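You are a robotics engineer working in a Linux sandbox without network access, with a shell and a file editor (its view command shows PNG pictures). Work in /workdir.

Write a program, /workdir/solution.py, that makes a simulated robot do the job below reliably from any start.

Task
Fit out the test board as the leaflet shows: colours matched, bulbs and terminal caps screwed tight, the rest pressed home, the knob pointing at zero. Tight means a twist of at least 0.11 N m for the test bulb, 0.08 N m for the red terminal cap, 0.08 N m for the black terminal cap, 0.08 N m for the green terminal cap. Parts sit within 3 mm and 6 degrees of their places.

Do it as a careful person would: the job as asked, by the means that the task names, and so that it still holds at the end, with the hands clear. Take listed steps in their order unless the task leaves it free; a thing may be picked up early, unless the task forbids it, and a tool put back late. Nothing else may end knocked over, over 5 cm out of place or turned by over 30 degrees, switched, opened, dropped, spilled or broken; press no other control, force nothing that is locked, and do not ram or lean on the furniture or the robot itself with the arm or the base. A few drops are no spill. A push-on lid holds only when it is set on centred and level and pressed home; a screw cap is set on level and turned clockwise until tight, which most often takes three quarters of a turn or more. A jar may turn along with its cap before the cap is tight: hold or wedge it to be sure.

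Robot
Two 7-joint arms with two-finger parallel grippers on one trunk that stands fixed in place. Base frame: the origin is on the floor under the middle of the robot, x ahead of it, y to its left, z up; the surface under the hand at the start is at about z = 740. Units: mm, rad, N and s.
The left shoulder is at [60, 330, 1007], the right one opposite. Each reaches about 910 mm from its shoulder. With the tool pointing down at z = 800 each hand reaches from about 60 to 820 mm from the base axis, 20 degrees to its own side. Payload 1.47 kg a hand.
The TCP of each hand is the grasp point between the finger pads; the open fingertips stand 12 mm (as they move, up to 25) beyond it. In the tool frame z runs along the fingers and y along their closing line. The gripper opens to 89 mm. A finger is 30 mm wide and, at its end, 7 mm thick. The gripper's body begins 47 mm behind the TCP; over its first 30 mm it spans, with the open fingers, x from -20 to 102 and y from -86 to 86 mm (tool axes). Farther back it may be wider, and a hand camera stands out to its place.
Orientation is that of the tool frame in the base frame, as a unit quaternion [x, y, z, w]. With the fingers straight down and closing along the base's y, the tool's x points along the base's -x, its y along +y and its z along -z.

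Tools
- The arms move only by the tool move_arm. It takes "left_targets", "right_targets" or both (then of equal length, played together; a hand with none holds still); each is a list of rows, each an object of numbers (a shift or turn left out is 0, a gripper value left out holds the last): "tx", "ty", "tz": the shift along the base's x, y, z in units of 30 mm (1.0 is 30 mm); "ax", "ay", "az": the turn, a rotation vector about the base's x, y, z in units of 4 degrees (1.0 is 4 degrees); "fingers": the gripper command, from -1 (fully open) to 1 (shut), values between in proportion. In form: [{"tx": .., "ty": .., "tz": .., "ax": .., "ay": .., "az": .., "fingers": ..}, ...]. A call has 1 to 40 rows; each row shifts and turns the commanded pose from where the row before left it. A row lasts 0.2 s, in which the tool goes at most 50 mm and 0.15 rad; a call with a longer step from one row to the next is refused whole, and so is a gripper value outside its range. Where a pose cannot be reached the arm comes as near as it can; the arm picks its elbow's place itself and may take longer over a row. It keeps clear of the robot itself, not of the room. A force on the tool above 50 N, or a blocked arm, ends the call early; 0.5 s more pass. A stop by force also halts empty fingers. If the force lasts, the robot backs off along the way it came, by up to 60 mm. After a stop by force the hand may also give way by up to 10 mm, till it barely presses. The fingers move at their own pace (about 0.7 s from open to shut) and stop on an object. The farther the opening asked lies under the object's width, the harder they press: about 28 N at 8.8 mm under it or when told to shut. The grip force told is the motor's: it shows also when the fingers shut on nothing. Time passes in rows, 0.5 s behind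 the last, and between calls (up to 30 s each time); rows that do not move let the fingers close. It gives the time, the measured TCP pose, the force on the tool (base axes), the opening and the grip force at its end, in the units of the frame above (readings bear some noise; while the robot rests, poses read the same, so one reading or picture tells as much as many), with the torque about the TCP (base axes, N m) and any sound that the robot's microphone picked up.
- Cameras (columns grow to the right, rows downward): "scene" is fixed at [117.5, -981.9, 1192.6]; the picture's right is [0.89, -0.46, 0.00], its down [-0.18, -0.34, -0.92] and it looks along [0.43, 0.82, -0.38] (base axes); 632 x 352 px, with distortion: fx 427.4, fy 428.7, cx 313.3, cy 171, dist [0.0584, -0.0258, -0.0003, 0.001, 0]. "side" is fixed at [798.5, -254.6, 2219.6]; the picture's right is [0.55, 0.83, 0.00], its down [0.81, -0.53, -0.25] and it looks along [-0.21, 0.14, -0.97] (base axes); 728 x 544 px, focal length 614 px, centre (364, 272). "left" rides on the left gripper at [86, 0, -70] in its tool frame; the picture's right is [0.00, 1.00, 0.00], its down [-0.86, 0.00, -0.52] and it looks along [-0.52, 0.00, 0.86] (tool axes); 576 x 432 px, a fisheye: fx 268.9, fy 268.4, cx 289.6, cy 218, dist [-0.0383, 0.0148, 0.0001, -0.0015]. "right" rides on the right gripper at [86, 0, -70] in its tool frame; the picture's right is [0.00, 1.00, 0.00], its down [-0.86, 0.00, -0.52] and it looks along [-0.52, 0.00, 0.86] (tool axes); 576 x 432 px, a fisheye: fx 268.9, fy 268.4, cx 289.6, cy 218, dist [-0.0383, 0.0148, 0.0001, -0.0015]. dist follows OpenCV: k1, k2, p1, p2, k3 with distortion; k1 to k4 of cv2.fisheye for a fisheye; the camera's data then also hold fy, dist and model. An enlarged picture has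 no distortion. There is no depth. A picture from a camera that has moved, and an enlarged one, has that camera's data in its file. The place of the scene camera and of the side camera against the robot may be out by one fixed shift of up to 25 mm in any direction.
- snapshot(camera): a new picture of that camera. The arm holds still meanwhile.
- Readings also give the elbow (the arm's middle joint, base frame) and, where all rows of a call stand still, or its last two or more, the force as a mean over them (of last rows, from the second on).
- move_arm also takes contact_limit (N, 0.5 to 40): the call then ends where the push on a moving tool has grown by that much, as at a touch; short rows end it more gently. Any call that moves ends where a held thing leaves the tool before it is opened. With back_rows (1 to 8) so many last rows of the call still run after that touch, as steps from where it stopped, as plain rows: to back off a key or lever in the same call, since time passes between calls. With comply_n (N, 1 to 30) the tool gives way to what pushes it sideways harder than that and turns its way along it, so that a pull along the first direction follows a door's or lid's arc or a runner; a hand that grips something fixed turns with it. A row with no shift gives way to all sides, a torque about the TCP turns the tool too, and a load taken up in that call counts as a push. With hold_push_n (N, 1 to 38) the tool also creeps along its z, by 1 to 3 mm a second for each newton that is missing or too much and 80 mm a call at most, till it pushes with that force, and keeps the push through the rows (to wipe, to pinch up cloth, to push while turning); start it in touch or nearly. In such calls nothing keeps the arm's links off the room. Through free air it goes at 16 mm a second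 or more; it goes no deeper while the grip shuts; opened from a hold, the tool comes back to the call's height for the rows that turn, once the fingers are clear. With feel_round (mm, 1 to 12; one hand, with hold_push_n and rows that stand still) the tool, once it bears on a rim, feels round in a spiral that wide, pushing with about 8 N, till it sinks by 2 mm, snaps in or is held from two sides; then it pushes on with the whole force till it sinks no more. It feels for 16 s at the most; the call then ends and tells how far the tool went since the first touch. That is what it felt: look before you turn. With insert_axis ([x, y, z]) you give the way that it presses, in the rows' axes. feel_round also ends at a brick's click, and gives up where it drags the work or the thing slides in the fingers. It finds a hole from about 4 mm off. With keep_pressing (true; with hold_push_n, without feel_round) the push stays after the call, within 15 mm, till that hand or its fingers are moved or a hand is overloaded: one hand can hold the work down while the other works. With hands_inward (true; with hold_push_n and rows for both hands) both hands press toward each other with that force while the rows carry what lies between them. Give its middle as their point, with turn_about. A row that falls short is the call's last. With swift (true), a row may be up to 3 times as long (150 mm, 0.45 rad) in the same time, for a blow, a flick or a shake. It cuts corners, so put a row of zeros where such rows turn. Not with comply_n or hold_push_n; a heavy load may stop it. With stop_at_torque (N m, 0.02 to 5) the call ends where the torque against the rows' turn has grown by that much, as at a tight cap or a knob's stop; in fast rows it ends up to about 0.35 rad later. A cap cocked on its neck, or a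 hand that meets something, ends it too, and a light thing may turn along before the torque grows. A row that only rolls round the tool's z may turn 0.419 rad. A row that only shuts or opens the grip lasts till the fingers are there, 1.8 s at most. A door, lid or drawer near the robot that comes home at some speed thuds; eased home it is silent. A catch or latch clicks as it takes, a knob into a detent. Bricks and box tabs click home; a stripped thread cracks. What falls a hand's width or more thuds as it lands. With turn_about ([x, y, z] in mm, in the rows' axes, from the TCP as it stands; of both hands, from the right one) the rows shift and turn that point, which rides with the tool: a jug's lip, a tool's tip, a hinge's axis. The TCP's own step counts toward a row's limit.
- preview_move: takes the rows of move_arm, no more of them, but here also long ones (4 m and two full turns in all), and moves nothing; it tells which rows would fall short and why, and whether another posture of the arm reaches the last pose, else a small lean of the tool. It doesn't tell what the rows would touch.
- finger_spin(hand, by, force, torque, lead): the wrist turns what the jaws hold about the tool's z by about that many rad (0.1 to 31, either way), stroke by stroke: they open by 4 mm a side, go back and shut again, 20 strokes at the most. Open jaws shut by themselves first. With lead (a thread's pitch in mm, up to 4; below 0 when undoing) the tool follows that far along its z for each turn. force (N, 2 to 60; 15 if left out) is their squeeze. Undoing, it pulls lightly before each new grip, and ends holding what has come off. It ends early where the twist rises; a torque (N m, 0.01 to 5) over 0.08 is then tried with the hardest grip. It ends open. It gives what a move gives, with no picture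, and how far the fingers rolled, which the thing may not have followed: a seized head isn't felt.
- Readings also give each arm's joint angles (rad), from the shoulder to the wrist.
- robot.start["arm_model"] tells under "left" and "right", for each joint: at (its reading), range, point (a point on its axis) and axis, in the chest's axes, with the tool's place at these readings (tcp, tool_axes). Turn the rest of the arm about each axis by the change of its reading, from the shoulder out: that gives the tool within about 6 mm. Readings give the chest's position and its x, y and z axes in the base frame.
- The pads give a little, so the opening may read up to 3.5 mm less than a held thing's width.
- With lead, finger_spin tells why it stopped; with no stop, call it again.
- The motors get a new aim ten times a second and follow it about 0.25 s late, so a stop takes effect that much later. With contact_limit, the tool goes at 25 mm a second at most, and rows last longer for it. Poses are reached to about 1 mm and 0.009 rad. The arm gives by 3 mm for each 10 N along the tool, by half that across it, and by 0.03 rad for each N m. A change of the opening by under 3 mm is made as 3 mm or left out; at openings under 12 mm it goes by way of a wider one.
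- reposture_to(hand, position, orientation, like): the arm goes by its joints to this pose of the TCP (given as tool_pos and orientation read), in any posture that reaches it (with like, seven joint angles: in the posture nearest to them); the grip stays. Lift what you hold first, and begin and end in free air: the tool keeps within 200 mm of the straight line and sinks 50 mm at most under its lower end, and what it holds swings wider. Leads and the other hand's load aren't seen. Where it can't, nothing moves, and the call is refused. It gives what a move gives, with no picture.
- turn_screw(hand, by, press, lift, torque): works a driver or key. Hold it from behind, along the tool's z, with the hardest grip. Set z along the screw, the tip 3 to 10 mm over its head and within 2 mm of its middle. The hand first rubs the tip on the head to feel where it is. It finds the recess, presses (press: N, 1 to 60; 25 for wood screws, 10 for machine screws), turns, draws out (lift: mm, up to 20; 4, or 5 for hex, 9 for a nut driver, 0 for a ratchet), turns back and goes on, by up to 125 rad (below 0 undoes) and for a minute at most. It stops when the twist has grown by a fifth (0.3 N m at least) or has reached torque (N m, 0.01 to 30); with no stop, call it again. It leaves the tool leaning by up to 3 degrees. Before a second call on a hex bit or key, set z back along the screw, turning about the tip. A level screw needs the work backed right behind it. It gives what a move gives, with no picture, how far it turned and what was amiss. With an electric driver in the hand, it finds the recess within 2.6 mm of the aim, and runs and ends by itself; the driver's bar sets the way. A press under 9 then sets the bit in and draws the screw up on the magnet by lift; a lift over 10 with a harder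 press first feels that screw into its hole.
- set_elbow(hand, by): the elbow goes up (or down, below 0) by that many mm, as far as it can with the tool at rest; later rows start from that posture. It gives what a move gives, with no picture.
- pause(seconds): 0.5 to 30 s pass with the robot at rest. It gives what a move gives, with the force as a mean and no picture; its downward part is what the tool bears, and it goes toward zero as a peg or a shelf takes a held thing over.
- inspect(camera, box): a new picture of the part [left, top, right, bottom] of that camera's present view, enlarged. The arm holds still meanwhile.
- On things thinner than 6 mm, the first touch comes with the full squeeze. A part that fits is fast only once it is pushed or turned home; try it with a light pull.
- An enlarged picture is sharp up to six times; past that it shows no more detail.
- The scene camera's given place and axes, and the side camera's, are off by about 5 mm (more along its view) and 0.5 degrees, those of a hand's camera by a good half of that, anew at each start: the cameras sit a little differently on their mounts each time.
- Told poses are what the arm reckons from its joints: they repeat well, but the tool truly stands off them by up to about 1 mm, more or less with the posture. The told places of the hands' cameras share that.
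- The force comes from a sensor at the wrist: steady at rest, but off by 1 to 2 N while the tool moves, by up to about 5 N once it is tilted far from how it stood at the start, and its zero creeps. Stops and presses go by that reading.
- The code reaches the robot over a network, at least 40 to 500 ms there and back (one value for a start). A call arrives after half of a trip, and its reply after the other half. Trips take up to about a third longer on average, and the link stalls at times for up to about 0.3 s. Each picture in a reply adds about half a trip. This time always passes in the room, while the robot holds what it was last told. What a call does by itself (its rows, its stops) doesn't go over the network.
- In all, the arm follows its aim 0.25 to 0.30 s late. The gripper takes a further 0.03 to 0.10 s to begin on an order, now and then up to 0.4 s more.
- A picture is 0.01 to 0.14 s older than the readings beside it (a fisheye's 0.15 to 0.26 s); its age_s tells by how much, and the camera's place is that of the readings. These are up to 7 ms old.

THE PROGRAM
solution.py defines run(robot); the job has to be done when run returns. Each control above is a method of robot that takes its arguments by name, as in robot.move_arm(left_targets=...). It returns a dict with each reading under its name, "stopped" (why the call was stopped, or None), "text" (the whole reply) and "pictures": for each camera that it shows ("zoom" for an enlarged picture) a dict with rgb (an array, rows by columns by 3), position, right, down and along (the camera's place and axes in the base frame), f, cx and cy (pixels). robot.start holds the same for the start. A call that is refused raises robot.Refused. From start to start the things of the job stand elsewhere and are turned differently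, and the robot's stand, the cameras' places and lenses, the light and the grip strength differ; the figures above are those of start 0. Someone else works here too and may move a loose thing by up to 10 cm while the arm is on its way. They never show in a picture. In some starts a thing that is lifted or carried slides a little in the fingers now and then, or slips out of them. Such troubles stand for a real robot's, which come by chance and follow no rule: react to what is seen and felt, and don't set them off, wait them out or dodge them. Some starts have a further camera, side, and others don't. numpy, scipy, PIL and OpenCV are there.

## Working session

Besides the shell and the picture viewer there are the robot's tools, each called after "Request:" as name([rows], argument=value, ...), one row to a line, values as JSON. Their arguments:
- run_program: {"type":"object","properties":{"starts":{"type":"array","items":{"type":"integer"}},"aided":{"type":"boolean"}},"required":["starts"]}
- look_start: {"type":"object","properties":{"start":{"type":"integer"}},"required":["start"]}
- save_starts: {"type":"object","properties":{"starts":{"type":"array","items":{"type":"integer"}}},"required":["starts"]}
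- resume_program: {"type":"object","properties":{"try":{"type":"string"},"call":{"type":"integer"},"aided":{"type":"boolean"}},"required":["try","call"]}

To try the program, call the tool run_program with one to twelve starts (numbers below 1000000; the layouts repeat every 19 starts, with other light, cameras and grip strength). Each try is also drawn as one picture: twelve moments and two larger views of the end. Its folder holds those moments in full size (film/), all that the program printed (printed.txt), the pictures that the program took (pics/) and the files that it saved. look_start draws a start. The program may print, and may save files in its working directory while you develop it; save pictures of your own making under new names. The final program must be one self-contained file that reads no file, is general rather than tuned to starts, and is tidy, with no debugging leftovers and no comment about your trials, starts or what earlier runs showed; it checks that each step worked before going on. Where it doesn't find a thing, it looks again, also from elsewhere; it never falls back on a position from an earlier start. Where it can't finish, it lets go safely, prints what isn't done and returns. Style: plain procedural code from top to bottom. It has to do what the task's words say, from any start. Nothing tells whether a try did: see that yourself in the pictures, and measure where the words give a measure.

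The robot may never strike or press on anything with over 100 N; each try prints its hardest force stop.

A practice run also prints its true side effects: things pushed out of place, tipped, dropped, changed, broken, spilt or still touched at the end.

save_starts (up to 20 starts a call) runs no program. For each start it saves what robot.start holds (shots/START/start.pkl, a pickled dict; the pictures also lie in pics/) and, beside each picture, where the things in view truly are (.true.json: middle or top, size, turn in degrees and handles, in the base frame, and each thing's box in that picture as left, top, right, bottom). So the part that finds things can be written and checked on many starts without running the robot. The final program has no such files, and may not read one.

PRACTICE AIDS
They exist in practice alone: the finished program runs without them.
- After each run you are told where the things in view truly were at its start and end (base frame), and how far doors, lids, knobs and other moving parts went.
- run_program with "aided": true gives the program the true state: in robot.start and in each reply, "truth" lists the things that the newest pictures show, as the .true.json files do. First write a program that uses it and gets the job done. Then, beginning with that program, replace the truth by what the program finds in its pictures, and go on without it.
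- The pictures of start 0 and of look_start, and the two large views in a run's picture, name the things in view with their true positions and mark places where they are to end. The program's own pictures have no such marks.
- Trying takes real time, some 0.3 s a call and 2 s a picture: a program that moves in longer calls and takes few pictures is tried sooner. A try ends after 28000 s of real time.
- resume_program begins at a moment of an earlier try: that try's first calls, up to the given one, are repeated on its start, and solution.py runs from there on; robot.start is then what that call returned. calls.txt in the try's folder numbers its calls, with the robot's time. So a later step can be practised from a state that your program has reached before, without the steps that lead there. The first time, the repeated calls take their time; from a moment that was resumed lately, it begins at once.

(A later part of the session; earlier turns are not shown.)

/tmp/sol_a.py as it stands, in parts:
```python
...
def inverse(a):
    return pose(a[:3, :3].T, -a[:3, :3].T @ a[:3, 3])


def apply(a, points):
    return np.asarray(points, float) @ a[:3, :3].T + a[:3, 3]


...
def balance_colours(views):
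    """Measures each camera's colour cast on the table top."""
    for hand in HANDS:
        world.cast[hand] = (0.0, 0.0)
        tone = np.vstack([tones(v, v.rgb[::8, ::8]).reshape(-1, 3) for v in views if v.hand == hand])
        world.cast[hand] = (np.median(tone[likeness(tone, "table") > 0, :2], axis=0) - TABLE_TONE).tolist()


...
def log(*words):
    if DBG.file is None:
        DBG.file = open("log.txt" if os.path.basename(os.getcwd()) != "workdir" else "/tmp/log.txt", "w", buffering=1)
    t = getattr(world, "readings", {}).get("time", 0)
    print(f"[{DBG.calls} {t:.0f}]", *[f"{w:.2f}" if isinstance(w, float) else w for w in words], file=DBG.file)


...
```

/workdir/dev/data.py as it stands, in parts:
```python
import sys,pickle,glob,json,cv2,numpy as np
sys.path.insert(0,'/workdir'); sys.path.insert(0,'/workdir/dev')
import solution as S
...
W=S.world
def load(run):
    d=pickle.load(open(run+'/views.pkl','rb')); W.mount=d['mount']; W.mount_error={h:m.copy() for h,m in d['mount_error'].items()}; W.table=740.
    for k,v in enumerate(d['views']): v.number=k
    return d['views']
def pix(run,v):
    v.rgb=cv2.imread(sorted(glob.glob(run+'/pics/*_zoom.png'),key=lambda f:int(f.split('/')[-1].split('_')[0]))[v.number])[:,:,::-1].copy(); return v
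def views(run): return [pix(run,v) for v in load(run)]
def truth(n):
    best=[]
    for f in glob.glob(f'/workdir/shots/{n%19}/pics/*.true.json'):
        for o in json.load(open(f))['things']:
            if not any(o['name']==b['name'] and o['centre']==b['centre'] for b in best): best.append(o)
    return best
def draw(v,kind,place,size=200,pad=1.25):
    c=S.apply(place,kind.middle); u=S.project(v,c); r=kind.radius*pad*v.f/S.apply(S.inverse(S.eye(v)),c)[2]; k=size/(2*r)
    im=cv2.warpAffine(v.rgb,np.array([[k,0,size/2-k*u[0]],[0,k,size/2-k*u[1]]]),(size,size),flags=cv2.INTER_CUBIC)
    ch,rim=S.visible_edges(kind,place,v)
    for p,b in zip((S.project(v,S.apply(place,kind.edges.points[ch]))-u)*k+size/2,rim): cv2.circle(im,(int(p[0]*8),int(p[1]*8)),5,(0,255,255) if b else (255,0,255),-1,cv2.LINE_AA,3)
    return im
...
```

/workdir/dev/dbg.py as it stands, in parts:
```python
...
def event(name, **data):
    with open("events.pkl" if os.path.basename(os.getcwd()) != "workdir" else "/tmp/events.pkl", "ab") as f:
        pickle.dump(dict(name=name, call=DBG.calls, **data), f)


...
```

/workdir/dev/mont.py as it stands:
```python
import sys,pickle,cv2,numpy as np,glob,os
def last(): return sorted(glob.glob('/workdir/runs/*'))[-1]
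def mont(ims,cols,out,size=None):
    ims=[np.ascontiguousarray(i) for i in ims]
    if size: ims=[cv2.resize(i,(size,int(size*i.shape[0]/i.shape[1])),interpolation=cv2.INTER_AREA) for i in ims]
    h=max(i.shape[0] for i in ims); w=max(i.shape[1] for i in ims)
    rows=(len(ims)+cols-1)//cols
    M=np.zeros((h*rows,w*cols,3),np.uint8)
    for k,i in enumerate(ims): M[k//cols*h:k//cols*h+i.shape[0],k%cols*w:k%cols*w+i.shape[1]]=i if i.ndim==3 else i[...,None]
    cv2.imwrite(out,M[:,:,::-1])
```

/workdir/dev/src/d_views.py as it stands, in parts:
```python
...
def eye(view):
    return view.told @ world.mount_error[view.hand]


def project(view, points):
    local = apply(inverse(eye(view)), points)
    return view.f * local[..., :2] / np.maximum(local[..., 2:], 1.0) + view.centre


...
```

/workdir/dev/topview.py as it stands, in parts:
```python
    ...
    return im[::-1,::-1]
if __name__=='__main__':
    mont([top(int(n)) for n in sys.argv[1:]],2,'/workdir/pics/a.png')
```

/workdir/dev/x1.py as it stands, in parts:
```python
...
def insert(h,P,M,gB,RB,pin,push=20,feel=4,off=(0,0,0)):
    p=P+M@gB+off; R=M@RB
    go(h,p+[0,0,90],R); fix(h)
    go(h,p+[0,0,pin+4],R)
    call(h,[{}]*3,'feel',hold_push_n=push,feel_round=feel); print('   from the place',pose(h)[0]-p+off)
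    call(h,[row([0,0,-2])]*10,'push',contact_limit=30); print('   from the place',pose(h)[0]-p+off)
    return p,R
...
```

```bash
cd /workdir; grep -vE "swing|maybe|leaning|found|stock|true_up" runs/014_start0/log.txt | sed -e 's/stopped in row [0-9]* ([a-z]* hand): //; s/the force on the tool changed by as much as was asked/TOUCH/; s/; the commanded pose is now the measured one//; s/it sank and bears again, or is held from two sides/SANK/; s/the [a-z]* tool went since the first touch/went/' | cut -c1-210 | sed -n 1,75p
```

```text
[50 89] table 294.00 996.00 -654.00 546.00 leaflet [ 779.22 -268.    775.4   148.  ] racks [array([514., 281., 280., 162.]), array([ 606., -384.,   76.,  120.])]
[70 136] table 296.00 994.00 -654.00 546.00 leaflet [ 779.09 -270.    775.35  148.  ] racks [array([514., 281., 280., 162.]), array([ 606., -384.,   76.,  120.])]
[70 136] PICK fuse left side [ 352.79 -229.57  752.41] cost 12.32 z [-0.27 -0.14 -0.95] w 54.00 72.00
[74 173]   hover fuse fit 0.75 0.79 moved [ 0.17 -0.04 -0.33] [-0.02 -0.04 -0.22]
[75 178]    > move_arm left {'contact_limit': 5} [ 346.3 -231.9  768.8] F [-0.4, 0.1, -0.2] w 72.10 
[77 183] PASS fuse left side
[82 193]   grip fuse left ['left', 'right'] fit 0.54 moved [ 1.53 -0.2   1.04] turned [0.   0.65 0.03]
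[83 201]    > move_arm right {'contact_limit': 5} [429.9 -25.8 938.2] F [-0.5, -0.1, -0.2] w 60.00 
[88 206]   grip fuse right ['right', 'left'] fit 0.62 moved [-0.66 -0.02  0.31] turned [-0.09  3.21  0.14]
[88 206] SET fuse right [ 596.78 -144.38  790.11] cost 0.24
[90 211]   grip fuse right ['right'] fit 0.61 moved [-1.61  0.08  2.98] turned [-0.06  3.36 -0.07]
[91 215]    > move_arm right {'contact_limit': 5} [ 597.4 -138.8  843.5] F [-0.3, 0.1, -0.1] w 42.00 
[92 225]    > move_arm right {'hold_push_n': 15, 'feel_round': 4} [ 598.  -138.5  831.9] F [-0.7, -0.9, 0.7] w 42.00 went: [0.1, 1.1, -3.4] | SANK
[92 225]   felt [ 0.4  -1.07  2.56] []
[93 225]   grip fuse right ['right'] fit 0.54 moved [-1.15 -0.33  1.2 ] turned [-0.21  1.41  0.19]
[97 235]    > move_arm right {'contact_limit': 5} [ 597.1 -144.2  844.5] F [-0.4, -0.1, 0.3] w 0.00 TOUCH
[97 235]   touch at 6.03 []
[98 236]    > move_arm right {'hold_push_n': 20} [ 599.5 -144.   841.6] F [-3.5, -2.6, 14.9] w 0.00 
[98 236]   pressed 20 3.13 []
[99 238]    > move_arm right {'hold_push_n': 37} [ 598.1 -143.1  838.7] F [-16.4, -5.0, 35.0] w 0.00 heard: snap
[99 238]   pressed 37 0.23 ['snap']
[103 244]   seated fuse 0.46 [ 0.61  0.07 -0.25] [ 0.08  0.19 -0.06]
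[103 244] PICK fuse right carry [ 809.12 -401.39  752.28] cost 25.85 z [ 0.14 -0.28 -0.95] w 54.00 72.00
[108 254]   hover fuse fit 0.76 0.94 moved [-0.57 -0.04  0.09] [ 0.02  0.11 -0.18]
[109 260]    > move_arm right {'contact_limit': 5} [ 805.6 -396.   767.3] F [-0.3, 0.1, -0.2] w 72.10 
[112 264]   grip fuse right ['right'] fit 0.85 moved [-0.98  0.1   0.59] turned [ 0.15 -1.3   0.19]
[112 264] PUT fuse right [ 350.   -219.71  754.09] z [ 0.    0.33 -0.94]
[115 272]   grip fuse right ['right'] fit 0.87 moved [ 0.39  0.03 -0.16] turned [-0.05 -0.36 -0.04]
[116 278]    > move_arm right {'contact_limit': 4} [ 349.8 -220.6  766.8] F [-0.5, 0.1, -0.3] w 54.10 TOUCH
[118 282] PICK fuse left side [ 350.   -214.    752.23] cost 12.08 z [ 0.   -0.31 -0.95] w 54.00 72.00
[121 289]   hover fuse fit 0.76 0.80 moved [-0.82  1.17 -0.31] [-0.02  0.04  0.25]
[122 295]    > move_arm left {'contact_limit': 5} [ 348.9 -219.2  768.3] F [-0.3, 0.0, -0.2] w 74.00 
[124 299] PASS fuse left side
[129 309]   grip fuse left ['left', 'right'] fit 0.55 moved [ 0.1   0.13 -1.49] turned [-0.02 -1.51  0.05]
[130 316]    > move_arm right {'contact_limit': 5} [429.8 -24.2 943.5] F [-0.5, 0.2, -0.3] w 60.00 
[135 322]   grip fuse right ['right', 'left'] fit 0.62 moved [-0.92 -0.24  0.41] turned [-0.23  2.71  0.25]
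[135 322] SET fuse right [ 596.79 -199.38  790.11] cost 0.26
[137 326]   grip fuse right ['right'] fit 0.74 moved [-1.48  0.03  4.04] turned [-0.13 10.22 -0.12]
[138 331]    > move_arm right {'contact_limit': 5} [ 597.2 -188.3  845.1] F [-0.2, 0.0, -0.1] w 42.00 
[139 345]    > move_arm right {'hold_push_n': 15, 'feel_round': 4} [ 596.3 -192.   831.3] F [-0.1, 0.5, 0.4] w 42.00 went: [-1.3, -4.2, -5.1] | SANK
[139 345]   felt [-0.74 -3.26  0.37] []
[140 345]   grip fuse right ['right'] fit 0.61 moved [ 1.61 -0.3  -2.45] turned [-0.31 -1.09  0.08]
[144 355]    > move_arm right {'contact_limit': 5} [ 595.9 -199.5  843.2] F [-0.4, 0.2, -0.1] w 0.00 TOUCH
[144 355]   touch at 4.73 []
[145 357]    > move_arm right {'hold_push_n': 20} [ 597.5 -199.3  839. ] F [-6.2, -1.1, 14.2] w 0.00 heard: snap
[145 357]   pressed 20 0.53 ['snap']
[149 362]   seated fuse 0.50 [ 0.68  0.23 -0.6 ] [ 0.16  0.36 -0.2 ]
[149 362] PICK bulb left side [681.58 313.78 759.82] cost 13.36 z [-0.06 -0.18 -0.98] w 26.43 38.43
[152 369]   hover bulb fit 0.98 0.79 moved [ 0.51 -0.16 -0.33] [ 0.35 -0.21 -0.87]
[153 375]    > move_arm left {'contact_limit': 5} [692.6 345.9 770.2] F [-0.4, 0.0, -0.1] w 38.10 
[155 379] PASS bulb left side
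[160 385]   grip bulb left ['left', 'right'] fit 0.66 moved [-1.71  0.49 -0.84] turned [-0.03 -0.67 -0.39]
[161 392]    > move_arm right {'contact_limit': 5} [432.1 -48.1 965.5] F [-0.7, 0.1, 0.1] w 63.20 
[166 398]   grip bulb right ['right', 'left'] fit 0.63 moved [-0.83 -0.17  1.88] turned [ 0.1   0.66 -0.06]
[166 398] SET bulb right [598.75  85.62 778.61] cost 0.53
[171 410]   grip bulb right ['right'] fit 0.60 moved [-0.05 -0.03 -1.46] turned [ 0.1  -0.56 -0.01]
[172 416]    > move_arm right {'contact_limit': 5} [599.7  86.7 859.9] F [-0.3, 0.4, 0.1] w 44.40 TOUCH
[172 416]   set on [ 0.1   0.56 12.49]
[173 482]    > finger_spin right {'by': 22, 'force': 15, 'torque': 0.15, 'lead': 3.6} [599.5  86.6 849.3] F [-0.5, 0.2, -0.3] w 64.80 fingers rolled: 18.5 | strokes: 7
[174 503]    > finger_spin right {'by': 22, 'force': 15, 'torque': 0.15, 'lead': 3.6} [600.   86.7 849.9] F [-0.4, 0.1, -0.2] w 65.30 fingers rolled: 0.017 | strokes: 2 | stopped: the twist at the wrist rose to
[174 503]   screwed down 10.00 the twist at the wrist rose to the torque asked for
[177 507]   seated bulb 0.85 [0.11 0.3  2.12] [-0.58  0.34  0.04]
[177 507] PICK bulb left carry [725.79  92.94 759.74] cost 20.10 z [ 0.01 -0.01 -1.  ] w 44.87 62.87
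[181 516]   hover bulb fit 1.12 0.81 moved [-0.07 -0.14 -0.24] [-0.2  -0.22 -0.93]
[182 522]    > move_arm left {'contact_limit': 5} [714.9 104.  776.9] F [-0.3, 0.1, 0.0] w 62.70 
[185 526]   grip bulb left ['left'] fit 0.80 moved [-0.47 -0.26  1.47] turned [ 0.08 -1.82 -0.37]
[185 526] PUT bulb left [368.38  90.17 752.56] z [ 0.02 -0.04 -1.  ]
[189 535]   grip bulb left ['left'] fit 0.63 moved [-1.48  0.1   0.95] turned [-0.05 -1.19  0.1 ]
[190 540]    > move_arm left {'contact_limit': 4} [342.5 134.9 777.6] F [-0.2, 0.3, -0.2] w 44.00 
[192 544] PICK bulb left side [350.  122.  759.7] cost 10.15 z [-0.1   0.17 -0.98] w 26.43 44.43
[195 547]   hover bulb fit 1.12 0.78 moved [ 7.89  2.12 -0.36] [-0.47 -0.1  -3.95]
[197 554]    > move_arm left {'contact_limit': 5} [372.7  94.5 770.3] F [-0.5, 0.1, -0.1] w 38.40 
[199 559] PASS bulb left side
[204 567]   grip bulb left ['left', 'right'] fit 0.70 moved [-0.98 -0.29 -0.64] turned [-0.08 -0.99  0.2 ]
[205 574]    > move_arm right {'contact_limit': 5} [430.  -47.8 965.2] F [-0.8, 0.1, -0.1] w 63.20 
```

```bash
cd /workdir && export OMP_NUM_THREADS=1 && cat > dev/ev.py <<'E'
import sys; sys.path.insert(0,'/workdir/dev')
from data import *
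K={k.name:k for k in S.KINDS}
def events(run):
    out=[]
    with open(run+'/events.pkl','rb') as f:
        while True:
            try: out.append(pickle.load(f))
            except EOFError: return out
def setup(run):
    V=load(run); files=sorted(glob.glob(run+'/pics/*_zoom.png'),key=lambda f:int(f.split('/')[-1].split('_')[0]))
    def get(k):
        V[k].rgb=cv2.imread(files[k])[:,:,::-1].copy(); return V[k]
    me=W.mount_error; W.cast={}; S.balance_colours([get(k) for k in range(24)]); W.mount_error=me
    return get
def label(im,t): cv2.putText(im,t,(2,11),0,0.38,(255,255,0),1,cv2.LINE_AA); return im
if __name__=='__main__':
    run,size,cols=sys.argv[1],int(sys.argv[2]),int(sys.argv[3]); get=setup(run); calls=[int(a) for a in sys.argv[4:]]
    ims=[label(draw(get(k),K[e['kind']],e['pose'],size),f"{e['call']} {e['name']} {e['fit']:.2f}") for e in events(run) if e['call'] in calls for k in e['views']]
    mont(ims,cols,'/workdir/pics/a.png')
E
cat > dev/lg.sh <<'E'
#!/bin/bash
grep -vE "swing|maybe|leaning|found|stock|true_up" $1/log.txt | sed -e 's/stopped in row [0-9]* ([a-z]* hand): //; s/the force on the tool changed by as much as was asked/TOUCH/; s/; the commanded pose is now the measured one//; s/it sank and bears again, or is held from two sides/SANK/; s/the [a-z]* tool went since the first touch/went/; s/> move_arm//; s/.contact_limit.: /cl/; s/.hold_push_n.: /push/; s/.feel_round.: /feel/; s/  */ /g' | cut -c1-200
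E
chmod +x dev/lg.sh; python3 dev/ev.py runs/014_start0 280 4 82 88 90 129 135 137
```

```text
(no output)
```

View /workdir/pics/a.png

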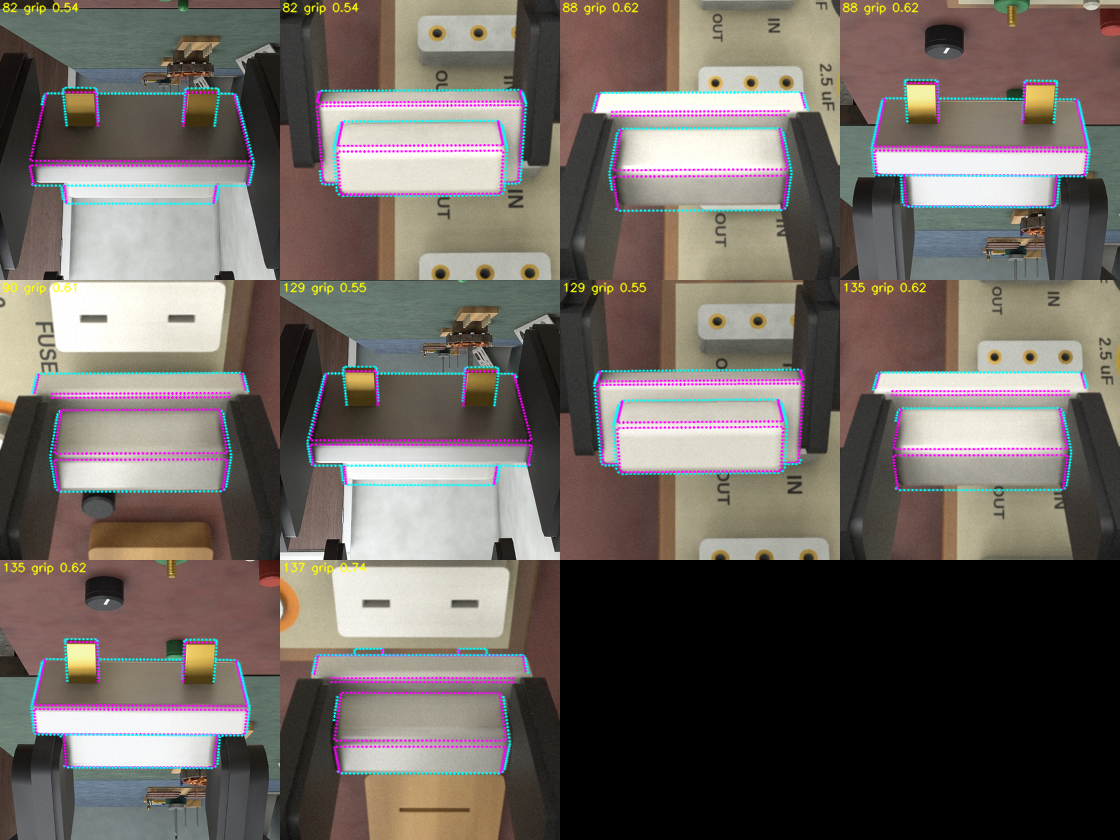

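```bash
cd /workdir && export OMP_NUM_THREADS=1 && cat > /tmp/t.py <<'E'
import sys; sys.path.insert(0,'/workdir/dev')
from ev import *
run='runs/014_start0'; get=setup(run)
ims=[]
for e in events(run):
    if e['call'] in (88,137):
        for k in e['views']:
            v=get(k); print(v.rgb.shape,v.f); ims.append(v.rgb)
mont(ims,3,'pics/a.png',440)
E
python3 /tmp/t.py; dev/lg.sh runs/014_start0 | sed -n 76,175p | grep -v "cl5} .*w [0-9.]* $" | cut -c1-170
```

```text
(576, 576, 3) 840.8
(576, 576, 3) 1227.9
(576, 576, 3) 857.6
[210 580] grip bulb right ['right', 'left'] fit 0.64 moved [-0.75 0.11 1.97] turned [-0.63 0.18 -0.03]
[210 580] SET bulb right [598.76 5.62 778.61] cost 0.00
[213 588] grip bulb right ['right'] fit 0.64 moved [-0.33 0.16 -0.19] turned [ 0.07 -0.08 -0.03]
[214 593] right {cl5} [599.8 6.2 860.1] F [-0.6, 0.2, -0.2] w 44.00 TOUCH
[214 593] set on [-0.3 0.2 11.42]
[217 670] > finger_spin right {'by': 22, 'force': 15, 'torque': 0.15, 'lead': 3.6} [599.2 6.1 850.7] F [-0.6, 0.0, -0.3] w 64.40 fingers rolled: 17.802 | strokes: 8 | sto
[217 670] screwed down 9.40 the twist at the wrist rose to the torque asked for
[220 673] seated bulb 0.79 [-0.07 0.28 2.4 ] [ 0.69 0.16 -0.02]
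[220 673] PICK black capacitor left side [351.64 219.28 752.43] cost 25.05 z [ 0. 0. -1.] w 25.00 30.00
[223 681] hover black capacitor fit 1.03 1.07 moved [-0.21 -0.18 -0.12] [0.58 1.66 0.48]
[226 691] PASS black capacitor left side
[231 702] grip black capacitor left ['left', 'right'] fit 0.86 moved [ 1.29 0.19 -1.25] turned [ 1.93 -0.79 0.04]
[237 716] grip black capacitor right ['right', 'left'] fit 0.85 moved [ 0.25 -0.19 -0.99] turned [ 0.51 -0.86 0.72]
[237 716] SET black capacitor right [530.75 93.61 786.21] cost 0.18
[240 724] grip black capacitor right ['right'] fit 0.94 moved [-0.08 -0.02 1.02] turned [-0.32 0.47 -0.04]
[242 737] right {push15, feel4} [531.5 91. 836.1] F [-0.9, 0.2, 0.7] w 24.80 went: [0.4, -2.5, -8.1] | heard: snap | SANK
[242 737] felt [-0.23 -2.52 -0.07] ['snap']
[246 746] right {cl5} [530.9 94.2 858.1] F [-0.7, -0.2, -0.2] w 0.00 TOUCH
[246 746] touch at 1.53 ['snap']
[247 748] right {push20} [531.8 97.1 857.7] F [-5.4, -3.5, 17.8] w 0.00 
[247 748] pressed 20 1.13 ['snap']
[251 754] seated black capacitor 0.90 [ 0.12 -0.24 -0.32] [-0.2 0.68 -0.06]
[251 754] PICK yellow capacitor left side [749.26 236.52 753.5 ] cost 8.25 z [-0. -0. -1.] w 27.00 45.00
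[253 758] hover yellow capacitor fit 1.19 1.09 moved [ 0.55 -0.52 -0.21] [-0. 0.36 -0.03]
[256 769] PASS yellow capacitor left side
[262 782] grip yellow capacitor left ['left', 'right'] fit 0.93 moved [ 1.23 0.41 -1.27] turned [-32.89 1.77 0.51]
[268 795] grip yellow capacitor right ['right', 'left'] fit 0.98 moved [-0.03 0.06 -0.22] turned [ -0.08 0.31 -156.86]
[268 795] SET yellow capacitor right [530.75 37.61 786.21] cost 0.16
[271 804] grip yellow capacitor right ['right'] fit 1.09 moved [ 0.04 -0.02 -0.23] turned [ 0.01 -0.4 0.02]
[273 826] right {push15, feel4} [528.7 33.4 842.5] F [5.6, 8.3, 5.9] w 26.90 went: [-2.0, -3.4, -4.1]
[273 826] felt [-0.56 -2.11 3.71] []
[274 826] grip yellow capacitor right ['right'] fit 1.09 moved [ 0.39 -0.1 -0.24] turned [-0.36 2.1 0.01]
[278 836] right {cl5} [531.5 37.9 866.2] F [-0.5, 0.1, -0.3] w 0.00 TOUCH
[278 836] touch at 5.63 []
[279 837] right {push20} [533.9 40.7 865.2] F [-0.9, 0.1, 15.6] w 0.00 
[279 837] pressed 20 4.63 []
[280 839] right {push37} [535.8 41.5 861.5] F [-5.4, -3.6, 32.1] w 0.00 heard: snap
[280 839] pressed 37 0.93 ['snap']
[284 844] seated yellow capacitor 1.48 [-0.34 0.07 0.97] [ 0.52 -0.85 0.32]
[284 844] PICK blue capacitor right side [311.18 41.82 755.68] cost 7.48 z [-0. -0. -1.] w 30.00 48.00
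[287 849] hover blue capacitor fit 1.19 1.22 moved [ 0.15 0.02 -0.34] [ 2.54 1.67 -0.03]
[290 859] PASS blue capacitor right side
[294 866] grip blue capacitor right ['right', 'left'] fit 0.97 moved [0.6 0.07 0.3 ] turned [ 0.98 -0.5 -0.35]
[300 879] grip blue capacitor left ['left', 'right'] fit 0.99 moved [0.03 0.31 0.28] turned [ 0.01 -1.99 -1.62]
[300 879] SET blue capacitor left [530.76 -18.39 786.21] cost 0.23
[303 887] grip blue capacitor left ['left'] fit 1.31 moved [-0.5 0.15 0.69] turned [-0.16 1.88 -0.18]
[305 909] left {push15, feel4} [531.8 -18.6 843.3] F [-1.5, -1.5, 6.9] w 29.60 went: [0.8, 1.5, -5.1]
[305 909] felt [0.41 1.33 2.26] []
[306 909] grip blue capacitor left ['left'] fit 1.27 moved [ 0.35 0.03 -0.61] turned [-0.21 0.87 -0.02]
[310 919] left {cl5} [531.3 -18.7 866. ] F [-0.2, 0.1, -0.4] w 0.00 TOUCH
[310 919] touch at 3.43 []
[311 921] left {push20} [533.4 -20.1 863.5] F [-1.1, 1.1, 14.0] w 0.00 heard: snap
[311 921] pressed 20 0.93 ['snap']
[315 926] seated blue capacitor 1.40 [ 0.51 -0.11 0.35] [ 0.56 2.31 -0.83]
[315 926] PICK red capacitor left carry [533.26 172.57 756.43] cost 31.28 z [ 0.17 -0.12 -0.98] w 31.90 45.90
[319 935] hover red capacitor fit 1.39 1.44 moved [ 0.01 0.03 -0.26] [ 0.11 0.15 -0.01]
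[324 947] grip red capacitor left ['left'] fit 1.51 moved [-1.39 0.26 0.68] turned [106.91 0.6 21.17]
[324 947] PUT red capacitor left [329.65 147.75 756.09] z [ 0.16 -0.09 -0.98]
[326 951] grip red capacitor left ['left'] fit 1.56 moved [0.29 0.02 1.21] turned [72.76 2.22 12.08]
[327 955] left {cl4} [370.1 148.2 806.6] F [-0.7, -0.4, 1.2] w 31.60 stops so far: 1, the hardest at 50 N | the force on the tool passed its limit at 50 N (the readings a
[328 958] left {} [369.5 148.2 856.7] F [-0.1, -0.1, -1.0] w 31.60 stops so far: 1, the hardest at 50 N
[328 958] SETBACK something is in the way of the red capacitor
[329 958] grip red capacitor left ['left'] fit 1.42 moved [-0.57 -0.1 1.04] turned [143.67 0.41 17.18]
[329 958] PUT red capacitor left [370.35 147.75 756.07] z [-0.09 -0.05 -0.99]
[330 962] > reposture_to left {} [340.3 129.3 822.8] F [-0.5, 0.2, -1.0] w 31.60 stops so far: 1, the hardest at 50 N
[331 962] grip red capacitor left ['left'] fit 1.43 moved [-0.21 0.25 0.39] turned [108.3 -0.53 11.26]
[332 967] left {cl4} [347.6 116.4 814.3] F [-0.4, -0.1, -0.3] w 31.60 stops so far: 1, the hardest at 50 N | TOUCH
[333 969] left {} [347.5 116.5 863.8] F [-0.8, 0.1, -1.0] w 31.60 stops so far: 1, the hardest at 50 N
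[333 969] SETBACK something is in the way of the red capacitor
[334 969] grip red capacitor left ['left'] fit 1.35 moved [-0.46 0.11 0.34] turned [107.63 -0.56 11.49]
[334 969] PUT red capacitor left [329.65 133.75 756.08] z [ 0.09 -0.05 -0.99]
[335 972] left {} [347.2 116.8 890.5] F [-0.5, 0.1, -0.9] w 31.60 stops so far: 1, the hardest at 50 N
[336 976] > reposture_to left {} [360.9 116. 823.8] F [-0.5, 0.2, -1.1] w 31.60 stops so far: 1, the hardest at 50 N
[337 976] grip red capacitor left ['left'] fit 1.52 moved [ 0.26 -0.73 -0.06] turned [34.28 0.15 3.84]
[338 982] left {cl4} [366.7 126.9 774.5] F [-0.1, 0.2, -0.2] w 31.60 stops so far: 1, the hardest at 50 N | TOUCH
[339 983] left {} [365.9 127.1 774.9] F [-0.4, -0.6, 1.0] w 47.60 stops so far: 1, the hardest at 50 N
[340 986] left {} [374.4 152. 836.4] F [-0.4, -0.2, -0.5] w 47.60 stops so far: 1, the hardest at 50 N
[340 986] PICK red capacitor right side [350. 122. 756.08] cost 7.65 z [ 0. -0. -1.] w 31.98 49.98
[341 989] > reposture_to left {} [ 363. 542.6 1007. ] F [-0.8, 0.0, -0.4] w 47.60 stops so far: 1, the hardest at 50 N
[342 992] > reposture_to right {} [341.8 127.6 939.6] F [-1.2, 0.1, -0.4] w 49.10 stops so far: 1, the hardest at 50 N
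[343 994] right {} [343.4 124.6 837.3] F [-1.0, 0.1, -0.4] w 49.10 stops so far: 1, the hardest at 50 N
[344 994] hover red capacitor fit 1.39 1.41 moved [ 3.2 5.39 -0.05] [121.71 -70.26 0.05]
[345 1000] right {cl5} [345.8 132.3 771.7] F [-0.9, -0.1, -0.5] w 49.10 stops so far: 1, the hardest at 50 N
[346 1002] right {} [345.9 132.5 771.9] F [-0.9, 0.1, -0.5] w 31.60 stops so far: 1, the hardest at 50 N
[347 1004] right {} [345.5 132.3 830.7] F [-0.9, 0.0, -1.3] w 31.60 stops so far: 1, the hardest at 50 N
[347 1004] PASS red capacitor right side
[348 1009] > reposture_to right {} [429.9 -0.5 936.2] F [-1.0, 0.3, -1.2] w 31.60 stops so far: 1, the hardest at 50 N
[349 1011] left {} [ 363.3 541.8 1007.2] F [-0.4, 0.2, -0.5] w 50.80 stops so far: 1, the hardest at 50 N
[350 1014] > reposture_to left {} [ 429.6 96.4 1011.6] F [-0.2, 0.1, -0.7] w 50.80 stops so far: 1, the hardest at 50 N
[352 1014] grip red capacitor right ['right', 'left'] fit 0.88 moved [-1.33 0.36 -1.02] turned [ 9.21 -0.95 -0.48]
```

```bash
cd /workdir && export OMP_NUM_THREADS=1 && grep -E "^\[32[5-8] " runs/014_start0/log.txt | cut -c1-420; sed -n 324,333p runs/014_start0/calls.txt | cut -c1-200; cat > /tmp/t.py <<'E'
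import sys; sys.path.insert(0,'/workdir/dev')
from ev import *
run='runs/014_start0'; get=setup(run)
ims=[]
for e in events(run):
    if e['call'] in (326,329,331,337):
        for k in e['views']:
            v=get(k); ims.append(v.rgb); print({h:(T[:3,3].round(),T[:3,0].round(2),T[:3,2].round(2),w) for h,(T,w) in v.hands.items()})
mont(ims,4,'pics/a.png',300)
E
python3 /tmp/t.py
```

```text
[326 951]   grip red capacitor left ['left'] fit 1.56 moved [0.29 0.02 1.21] turned [72.76  2.22 12.08]
[327 955]    > move_arm left {'contact_limit': 4} [370.1 148.2 806.6] F [-0.7, -0.4, 1.2] w 31.60 stops so far: 1, the hardest at 50 N | stopped in row 13 (left hand): the force on the tool passed its limit at 50 N (the readings are from after the stop); the commanded pose is now the measured one
[328 958]    > move_arm left {} [369.5 148.2 856.7] F [-0.1, -0.1, -1.0] w 31.60 stops so far: 1, the hardest at 50 N
[328 958] SETBACK something is in the way of the red capacitor
324 947.2 s inspect
325 950.8 s move_arm
326 951.4 s inspect
327 955.4 s move_arm
328 957.6 s move_arm
329 958.2 s inspect
330 961.9 s reposture_to
331 962.5 s inspect
332 966.7 s move_arm
333 968.9 s move_arm
{'left': (array([358., 132., 821.]), array([ 0.85, -0.5 ,  0.18]), array([ 0.15, -0.09, -0.98]), 32), 'right': (array([ 363., -542., 1007.]), array([ 0.82, -0.57,  0.  ]), array([ 0.,  0., -1.]), 49)}
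{'left': (array([370., 148., 857.]), array([ 0.93, -0.37,  0.04]), array([-0.34, -0.89, -0.31]), 32), 'right': (array([ 363., -542., 1007.]), array([ 0.82, -0.57,  0.  ]), array([ 0.,  0., -1.]), 49)}
{'left': (array([340., 129., 823.]), array([-0.86, -0.49,  0.1 ]), array([-0.09, -0.05, -0.99]), 32), 'right': (array([ 363., -542., 1007.]), array([ 0.82, -0.57,  0.  ]), array([ 0.,  0., -1.]), 49)}
{'left': (array([361., 116., 824.]), array([ 0.86, -0.5 ,  0.11]), array([ 0.09, -0.06, -0.99]), 32), 'right': (array([ 363., -542., 1007.]), array([ 0.82, -0.57,  0.  ]), array([ 0.,  0., -1.]), 49)}
```

```bash
cd /workdir && sed -i 's/s\/  \*\/ \/g/s\/stops so far: [0-9]*, the hardest at [0-9]* N\/\/; s\/  *\/ \/g/' dev/lg.sh && dev/lg.sh runs/014_start0 | grep -vE "\{\} \[|\{cl5\} .*w [0-9.]* *$" | awk -F'[][ ]' '($2>=352 && $2<=385) || ($2>700)' | cut -c1-160 | head -120
```

```text
[352 1014] grip red capacitor right ['right', 'left'] fit 0.88 moved [-1.33 0.36 -1.02] turned [ 9.21 -0.95 -0.48]
[358 1028] grip red capacitor left ['left', 'right'] fit 1.10 moved [-0.9 0.33 2.04] turned [-0.49 0.06 0.17]
[358 1028] SET red capacitor left [530.77 -74.39 786.21] cost 3.15
[361 1037] grip red capacitor left ['left'] fit 1.36 moved [-0.77 0.06 0.88] turned [0.22 0.12 0.03]
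[363 1052] left {push15, feel4} [528.6 -85.5 853.8] F [1.1, -1.6, 5.7] w 31.60 went: [-3.9, -10.0, -0.3] | 
[363 1052] felt [ -2.83 -11.82 7.55] []
[364 1052] grip red capacitor left ['left'] fit 1.06 moved [-2.9 -0.07 0.64] turned [ 0.44 -3.56 -0.12]
[366 1056] SETBACK the red capacitor did not go in
[370 1064] grip red capacitor left ['left', 'right'] fit 1.09 moved [ 1.79 -0.32 -2.05] turned [ 0.05 -2.98 -2.16]
[370 1064] SET red capacitor left [530.77 -74.39 786.21] cost 3.16
[373 1073] grip red capacitor left ['left'] fit 1.29 moved [-0.83 0.17 0.84] turned [ 0.09 0.47 -0. ]
[375 1089] left {push15, feel4} [521.6 -83.1 853.3] F [0.6, -0.8, 5.9] w 31.60 went: [-8.5, -8.7, -0.5] | 
[375 1089] felt [-7.95 -9.55 7.5 ] []
[376 1089] grip red capacitor left ['left'] fit 1.07 moved [-3.41 0.28 0.8 ] turned [ 0.01 -3.32 0.16]
[380 1099] touch at -3.47 []
[381 1101] left {push20} [530.4 -73.9 845.3] F [-0.3, 0.1, -0.7] w 0.00 
[381 1101] pressed 20 -21.27 []
[382 1102] left {push37} [530.8 -74.1 827. ] F [-0.4, 0.1, -0.5] w 0.00 
[382 1102] pressed 37 -39.57 []
[383 1104] SETBACK the red capacitor is not home
[701 1733] left {push37} [466.8 37. 812.4] F [-12.5, 7.8, 29.8] w 0.00 
[701 1733] pressed 37 -22.47 []
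[703 1737] SETBACK the link is not home
[711 1749] PICK link left side [382.66 406.12 746.07] cost 10.07 z [-0. -0. -1.] w 29.00 47.00
[714 1756] hover link fit 0.85 0.87 moved [0.02 0.07 0.01] [ 0.01 0.07 -0.31]
[717 1766] PASS link left side
[721 1772] grip link left ['left', 'right'] fit 0.50 moved [ 0.33 -0.14 0.17] turned [-0.09 -0.9 -0.05]
[727 1785] grip link right ['right', 'left'] fit 0.61 moved [ 1. 0.25 -1.78] turned [-0. 0.75 0.01]
[727 1785] SET link right [466.25 37.6 788.51] cost 0.17
[730 1793] grip link right ['right'] fit 0.61 moved [-2.49 -0.01 2.82] turned [ 0.35 -4.53 0.13]
[732 1804] right {push15, feel4} [466.3 34.3 826.3] F [-1.1, 1.2, 1.1] w 28.70 went: [0.5, -3.1, -10.8] | | SANK
[732 1804] felt [ 0.42 -2.8 -0.96] []
[733 1804] grip link right ['right'] fit 0.45 moved [ 1.06 0.09 -0.62] turned [-0.02 1.32 -0.04]
[737 1815] right {cl5} [466.7 37.9 836.3] F [-0.8, 0.4, -0.3] w 0.00 | TOUCH
[737 1815] touch at 1.43 []
[738 1816] right {push20} [468.1 38.7 835.8] F [-5.7, -5.6, 19.8] w 0.00 
[738 1816] pressed 20 0.93 []
[739 1818] right {push37} [466.9 37.9 834.9] F [-14.2, -12.8, 37.2] w 0.00 heard: snap | 
[739 1818] pressed 37 0.03 ['snap']
[743 1824] seated link 0.53 [ 0.13 -0.34 -1.4 ] [ 0.13 -0.06 -0.24]
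[743 1824] PICK link left side [511.65 399.73 746.16] cost 14.19 z [-0. 0. -1.] w 29.00 41.00
[746 1830] hover link fit 0.91 0.87 moved [-0.32 0.03 -0.15] [ 0.03 -0.01 0.13]
[749 1840] PASS link left side
[755 1852] grip link left ['left', 'right'] fit 0.49 moved [ 0.56 0.16 -0.06] turned [ 0.01 -0.91 -0.32]
[761 1866] grip link right ['right', 'left'] fit 0.60 moved [ 0.56 0.27 -1.7 ] turned [ 0.05 -1.01 0.01]
[761 1866] SET link right [466.26 -18.4 788.51] cost 0.19
[764 1873] grip link right ['right'] fit 0.68 moved [-2.28 -0.13 2.43] turned [-0.11 -2.77 0.03]
[766 1885] right {push15, feel4} [466.2 -22.1 827.7] F [0.7, 3.5, -0.9] w 29.20 went: [0.7, -3.1, -9.9] | | SANK
[766 1885] felt [-0.02 -3.16 0.03] []
[767 1885] grip link right ['right'] fit 0.55 moved [-0.92 0.09 0.78] turned [-0.03 -0.4 -0.03]
[771 1895] right {cl5} [467.2 -17.9 836.3] F [-0.8, 0.5, 0.1] w 0.00 | TOUCH
[771 1895] touch at 1.43 []
[772 1897] right {push20} [468.4 -17.4 835.8] F [-7.3, -5.2, 20.1] w 0.00 
[772 1897] pressed 20 0.93 []
[773 1898] right {push37} [467.7 -17.5 834.9] F [-17.1, -12.2, 38.2] w 0.00 heard: snap | 
[773 1898] pressed 37 0.03 ['snap']
[777 1904] seated link 0.75 [ 0.31 -0.18 -1.07] [0.11 0.36 0.94]
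[1229 2740] PICK knob right axial [ 403.58 -355.41 749.57] cost 0.25 z [ 0. 0. -1.] w 32.00 50.00
[1232 2746] hover knob fit 0.93 0.92 moved [-0.31 -0.58 -0.25] [0.09 0.31 0.45]
[1235 2756] SET knob right [ 516.78 -148.39 776.61] cost 0.13
[1237 2759] grip knob right ['right'] fit 0.84 moved [-1.62 -0.19 1.01] turned [0.12 0.87 6.15]
[1239 2768] right {push15, feel4} [ 516.5 -148.6 806.3] F [-0.8, 0.6, 1.6] w 31.30 went: [-1.9, 0.3, -10.2] | | SANK
[1239 2768] felt [-1.04 0.34 -0.49] []
[1240 2768] grip knob right ['right'] fit 0.79 moved [ 0.17 0.09 -0.02] turned [-0.18 -2.57 -2.17]
[1244 2777] right {cl5} [ 517.3 -147.7 821.2] F [-0.1, 0.7, -0.5] w 0.00 | TOUCH
[1244 2777] touch at 1.23 []
[1245 2779] right {push20} [ 518.3 -146.7 820.8] F [-7.3, -1.7, 20.7] w 0.00 
[1245 2779] pressed 20 0.83 []
[1246 2781] right {push37} [ 518.1 -146.8 820. ] F [-16.2, -4.6, 36.9] w 0.00 heard: snap | 
[1246 2781] pressed 37 0.03 ['snap']
[1250 2786] seated knob 0.85 [-0.31 0.13 -0.5 ] [ 0.13 -0.5 4.14]
[1250 2786] PICK orange lens right axial [ 677.98 -293.85 748.51] cost 0.07 z [-0. 0. -1.] w 16.98 34.98
[1254 2794] hover orange lens fit 1.39 1.31 moved [-0.47 -0.14 0.25] [-0.02 -0.24 -0.69]
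[1257 2804] SET orange lens right [ 536.79 -210.39 775.11] cost 6.00
[1260 2808] grip orange lens right ['right'] fit 1.21 moved [ 1.25 0.58 -2.15] turned [-0.14 -0.65 0.2 ]
[1262 2827] right {push15, feel4} [ 536.1 -210.6 802.4] F [1.0, 0.6, -1.0] w 16.30 went: [0.2, -0.3, -1.1] | heard: snap | | SANK
[1262 2827] felt [ 1.16 -0.31 2.45] ['snap']
[1266 2836] right {cl5} [ 536.9 -210.4 816.7] F [-0.3, 0.5, -0.6] w 0.00 | TOUCH
[1266 2836] touch at 1.28 ['snap']
[1267 2838] right {push20} [ 537.3 -210.2 816.4] F [-12.1, -2.9, 22.4] w 0.00 
[1267 2838] pressed 20 0.98 ['snap']
[1271 2843] seated orange lens 1.11 [0.37 0.14 2.15] [-0.03 -0.34 -0.3 ]
[1271 2843] PICK green lens right axial [ 505.34 -599.7 748.78] cost 0.13 z [-0. 0. -1.] w 16.91 34.91
[1274 2849] hover green lens fit 1.53 1.37 moved [-1.32 0.52 0.04] [ 0.01 0.02 -0.41]
[1277 2859] SET green lens right [ 498.79 -210.4 775.11] cost 6.01
[1279 2862] grip green lens right ['right'] fit 1.36 moved [ 2.22 -0.28 -2.19] turned [ 0.08 1.02 -0.05]
[1281 2885] right {push15, feel4} [ 497.3 -210.5 805.1] F [2.8, 0.0, 2.4] w 16.30 went: [0.0, 0.2, 0.0] | 
[1281 2885] felt [0.98 0.83 3.78] []
[1282 2885] grip green lens right ['right'] fit 1.19 moved [ 2.88 0.17 -2.85] turned [-0.32 0.74 -0.02]
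[1283 2889] SETBACK the green lens did not go in
[1283 2889] SETBACK the green lens cannot be set in as it is held
[1284 2889] grip green lens right ['right'] fit 1.47 moved [-0.96 -0.04 0.85] turned [ 0.09 -0.06 -0.05]
[1284 2889] SETBACK there is no place to lay the green lens
[1285 2889] grip green lens right ['right'] fit 1.50 moved [-0.35 -0. 0.19] turned [ 0.11 -0.77 -0.02]
[1285 2889] SETBACK there is no place to lay the green lens
[1286 2889] grip green lens right ['right'] fit 1.50 moved [ 0.06 -0.01 -0.08] turned [ 0.18 -0.78 0.04]
[1286 2889] SETBACK there is no place to lay the green lens
[1287 2889] grip green lens right ['right'] fit 1.48 moved [-0.05 -0.05 0.06] turned [0.02 0.21 0.04]
[1287 2889] SETBACK there is no place to lay the green lens
[1288 2889] grip green lens right ['right'] fit 1.46 moved [-0.06 -0.01 0.07] turned [ 0.06 -0.12 0.01]
[1288 2889] SETBACK there is no place to lay the green lens
[1289 2889] grip green lens right ['right'] fit 1.50 moved [-0.04 0.17 0.03] turned [0.01 0.38 0.06]
[1289 2889] SETBACK there is no place to lay the green lens
[1290 2889] grip green lens right ['right'] fit 1.48 moved [0.02 0.02 0.03] turned [-0.03 -0.06 -0.07]
[1290 2889] SETBACK there is no place to lay the green lens
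[1291 2889] grip green lens right ['right'] fit 1.49 moved [-0.08 -0.05 0.1 ] turned [0.03 0.13 0.01]
[1291 2889] Traceback (most recent call last):
 File "solution.py", line 1851, in run
 job(robot)
 ~~~^^^^^^^
 File "solution.py", line 1806, in run
 if not fit_part(world.steps[0][0]):
 ~~~~~~~~^^^^^^^^^^^^^^^^^^^
 File "solution.py", line 1787, in fit_part
 if advance(kind):
 ~~~~~~~^^^^^^
 File "solution.py", line 1757, in advance
 put_down(hand)
 ~~~~~~~~^^^^^^
 File "solution.py", line 1577, in put_down
```

```bash
cd /workdir && export OMP_NUM_THREADS=1 && python3 dev/ev.py runs/014_start0 330 4 721 727 237 358 166 1279 1237
```

```text
(no output)
```

View /workdir/pics/a.png

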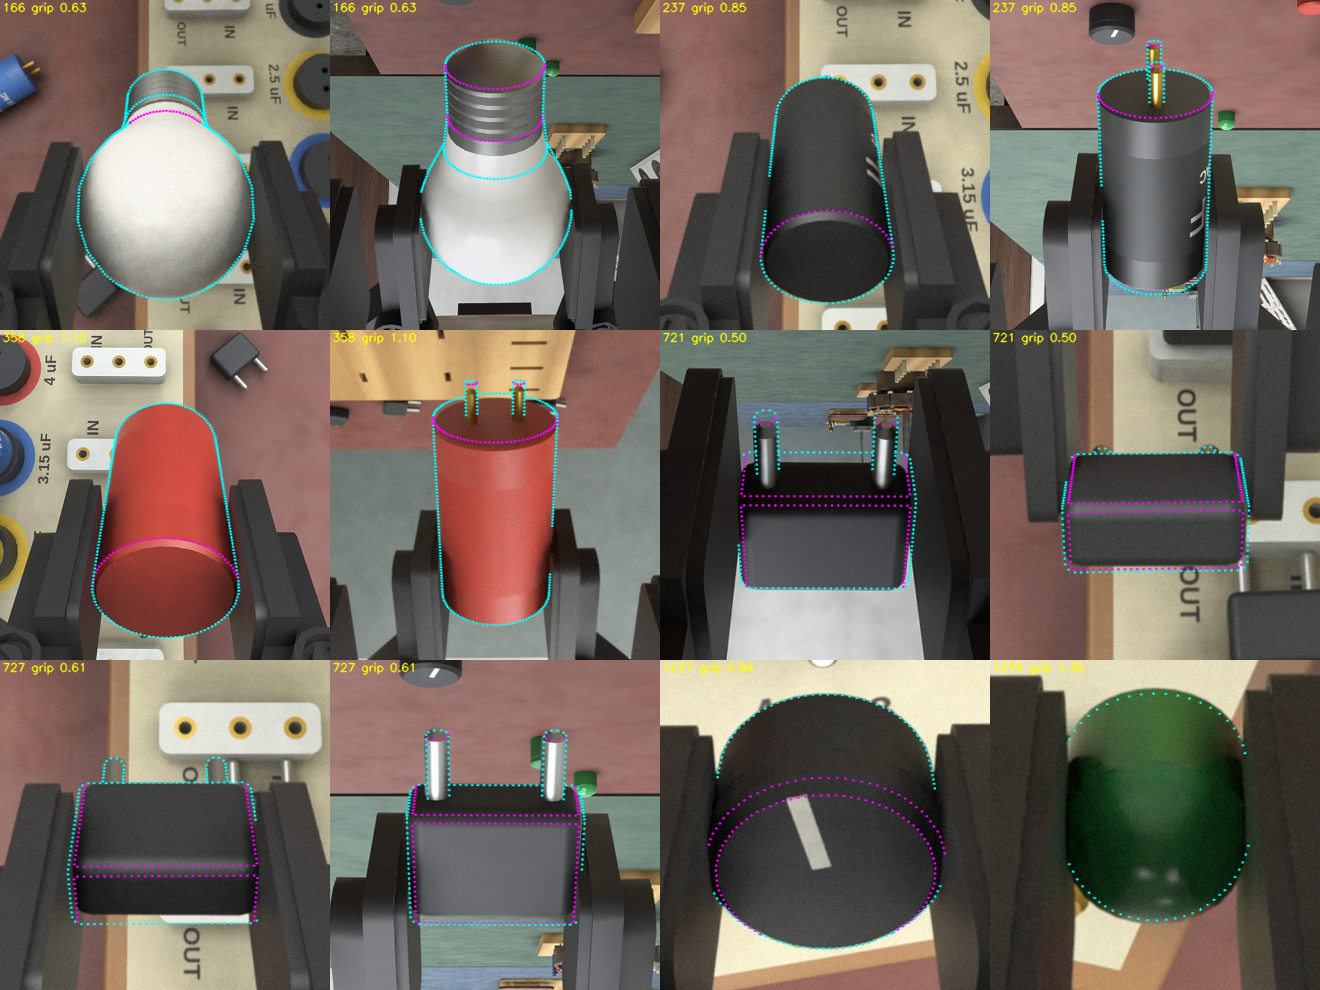

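```bash
cd /workdir && export OMP_NUM_THREADS=1 && cat > /tmp/t.py <<'E'
import sys; sys.path.insert(0,'/workdir/dev')
from ev import *
run='runs/014_start0'; get=setup(run)
ims=[]
E={e['call']:e for e in events(run)}
def crop(v,kind,place,size,pad):
    c=S.apply(place,kind.middle); u=S.project(v,c); r=kind.radius*pad*v.f/S.apply(S.inverse(S.eye(v)),c)[2]; k=size/(2*r)
    im=cv2.warpAffine(v.rgb,np.array([[k,0,size/2-k*u[0]],[0,k,size/2-k*u[1]]]),(size,size),flags=cv2.INTER_CUBIC)
    return np.uint8(255*(im/255.)**0.6)
for c,i in ((88,1),(137,0),(727,1),(1254,0),(1260,0),(1271,0)):
    e=E[c]; ims.append(crop(get(e['views'][i]),K[e['kind']],e['pose'],400,1.0 if c<1000 else 1.3))
mont(ims,3,'pics/a.png')
seen=set()
for o in truth(0):
    if o['name'] not in seen: print(o['name'],o['size'],o['foot_top_z']); seen.add(o['name'])
E
python3 /tmp/t.py
```

```text
test bulb [45.0, 45.0, 75.0] [723.0, 795.0]
fuse carrier [24.0, 54.0, 36.0] [735.0, 769.0]
black capacitor [25.0, 25.0, 55.0] [740.0, 765.0]
shorting link [12.0, 29.0, 34.0] [740.0, 752.0]
yellow capacitor [27.0, 27.0, 59.0] [740.0, 767.0]
blue capacitor [30.0, 30.0, 61.0] [738.0, 772.0]
red capacitor [32.0, 32.0, 65.0] [733.0, 778.0]
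regulator knob [32.0, 32.0, 19.0] [740.0, 759.0]
orange lens [17.0, 17.0, 16.0] [740.0, 756.0]
green lens [17.0, 17.0, 16.0] [740.0, 756.0]
red terminal cap [19.0, 19.0, 18.0] [740.0, 758.0]
```

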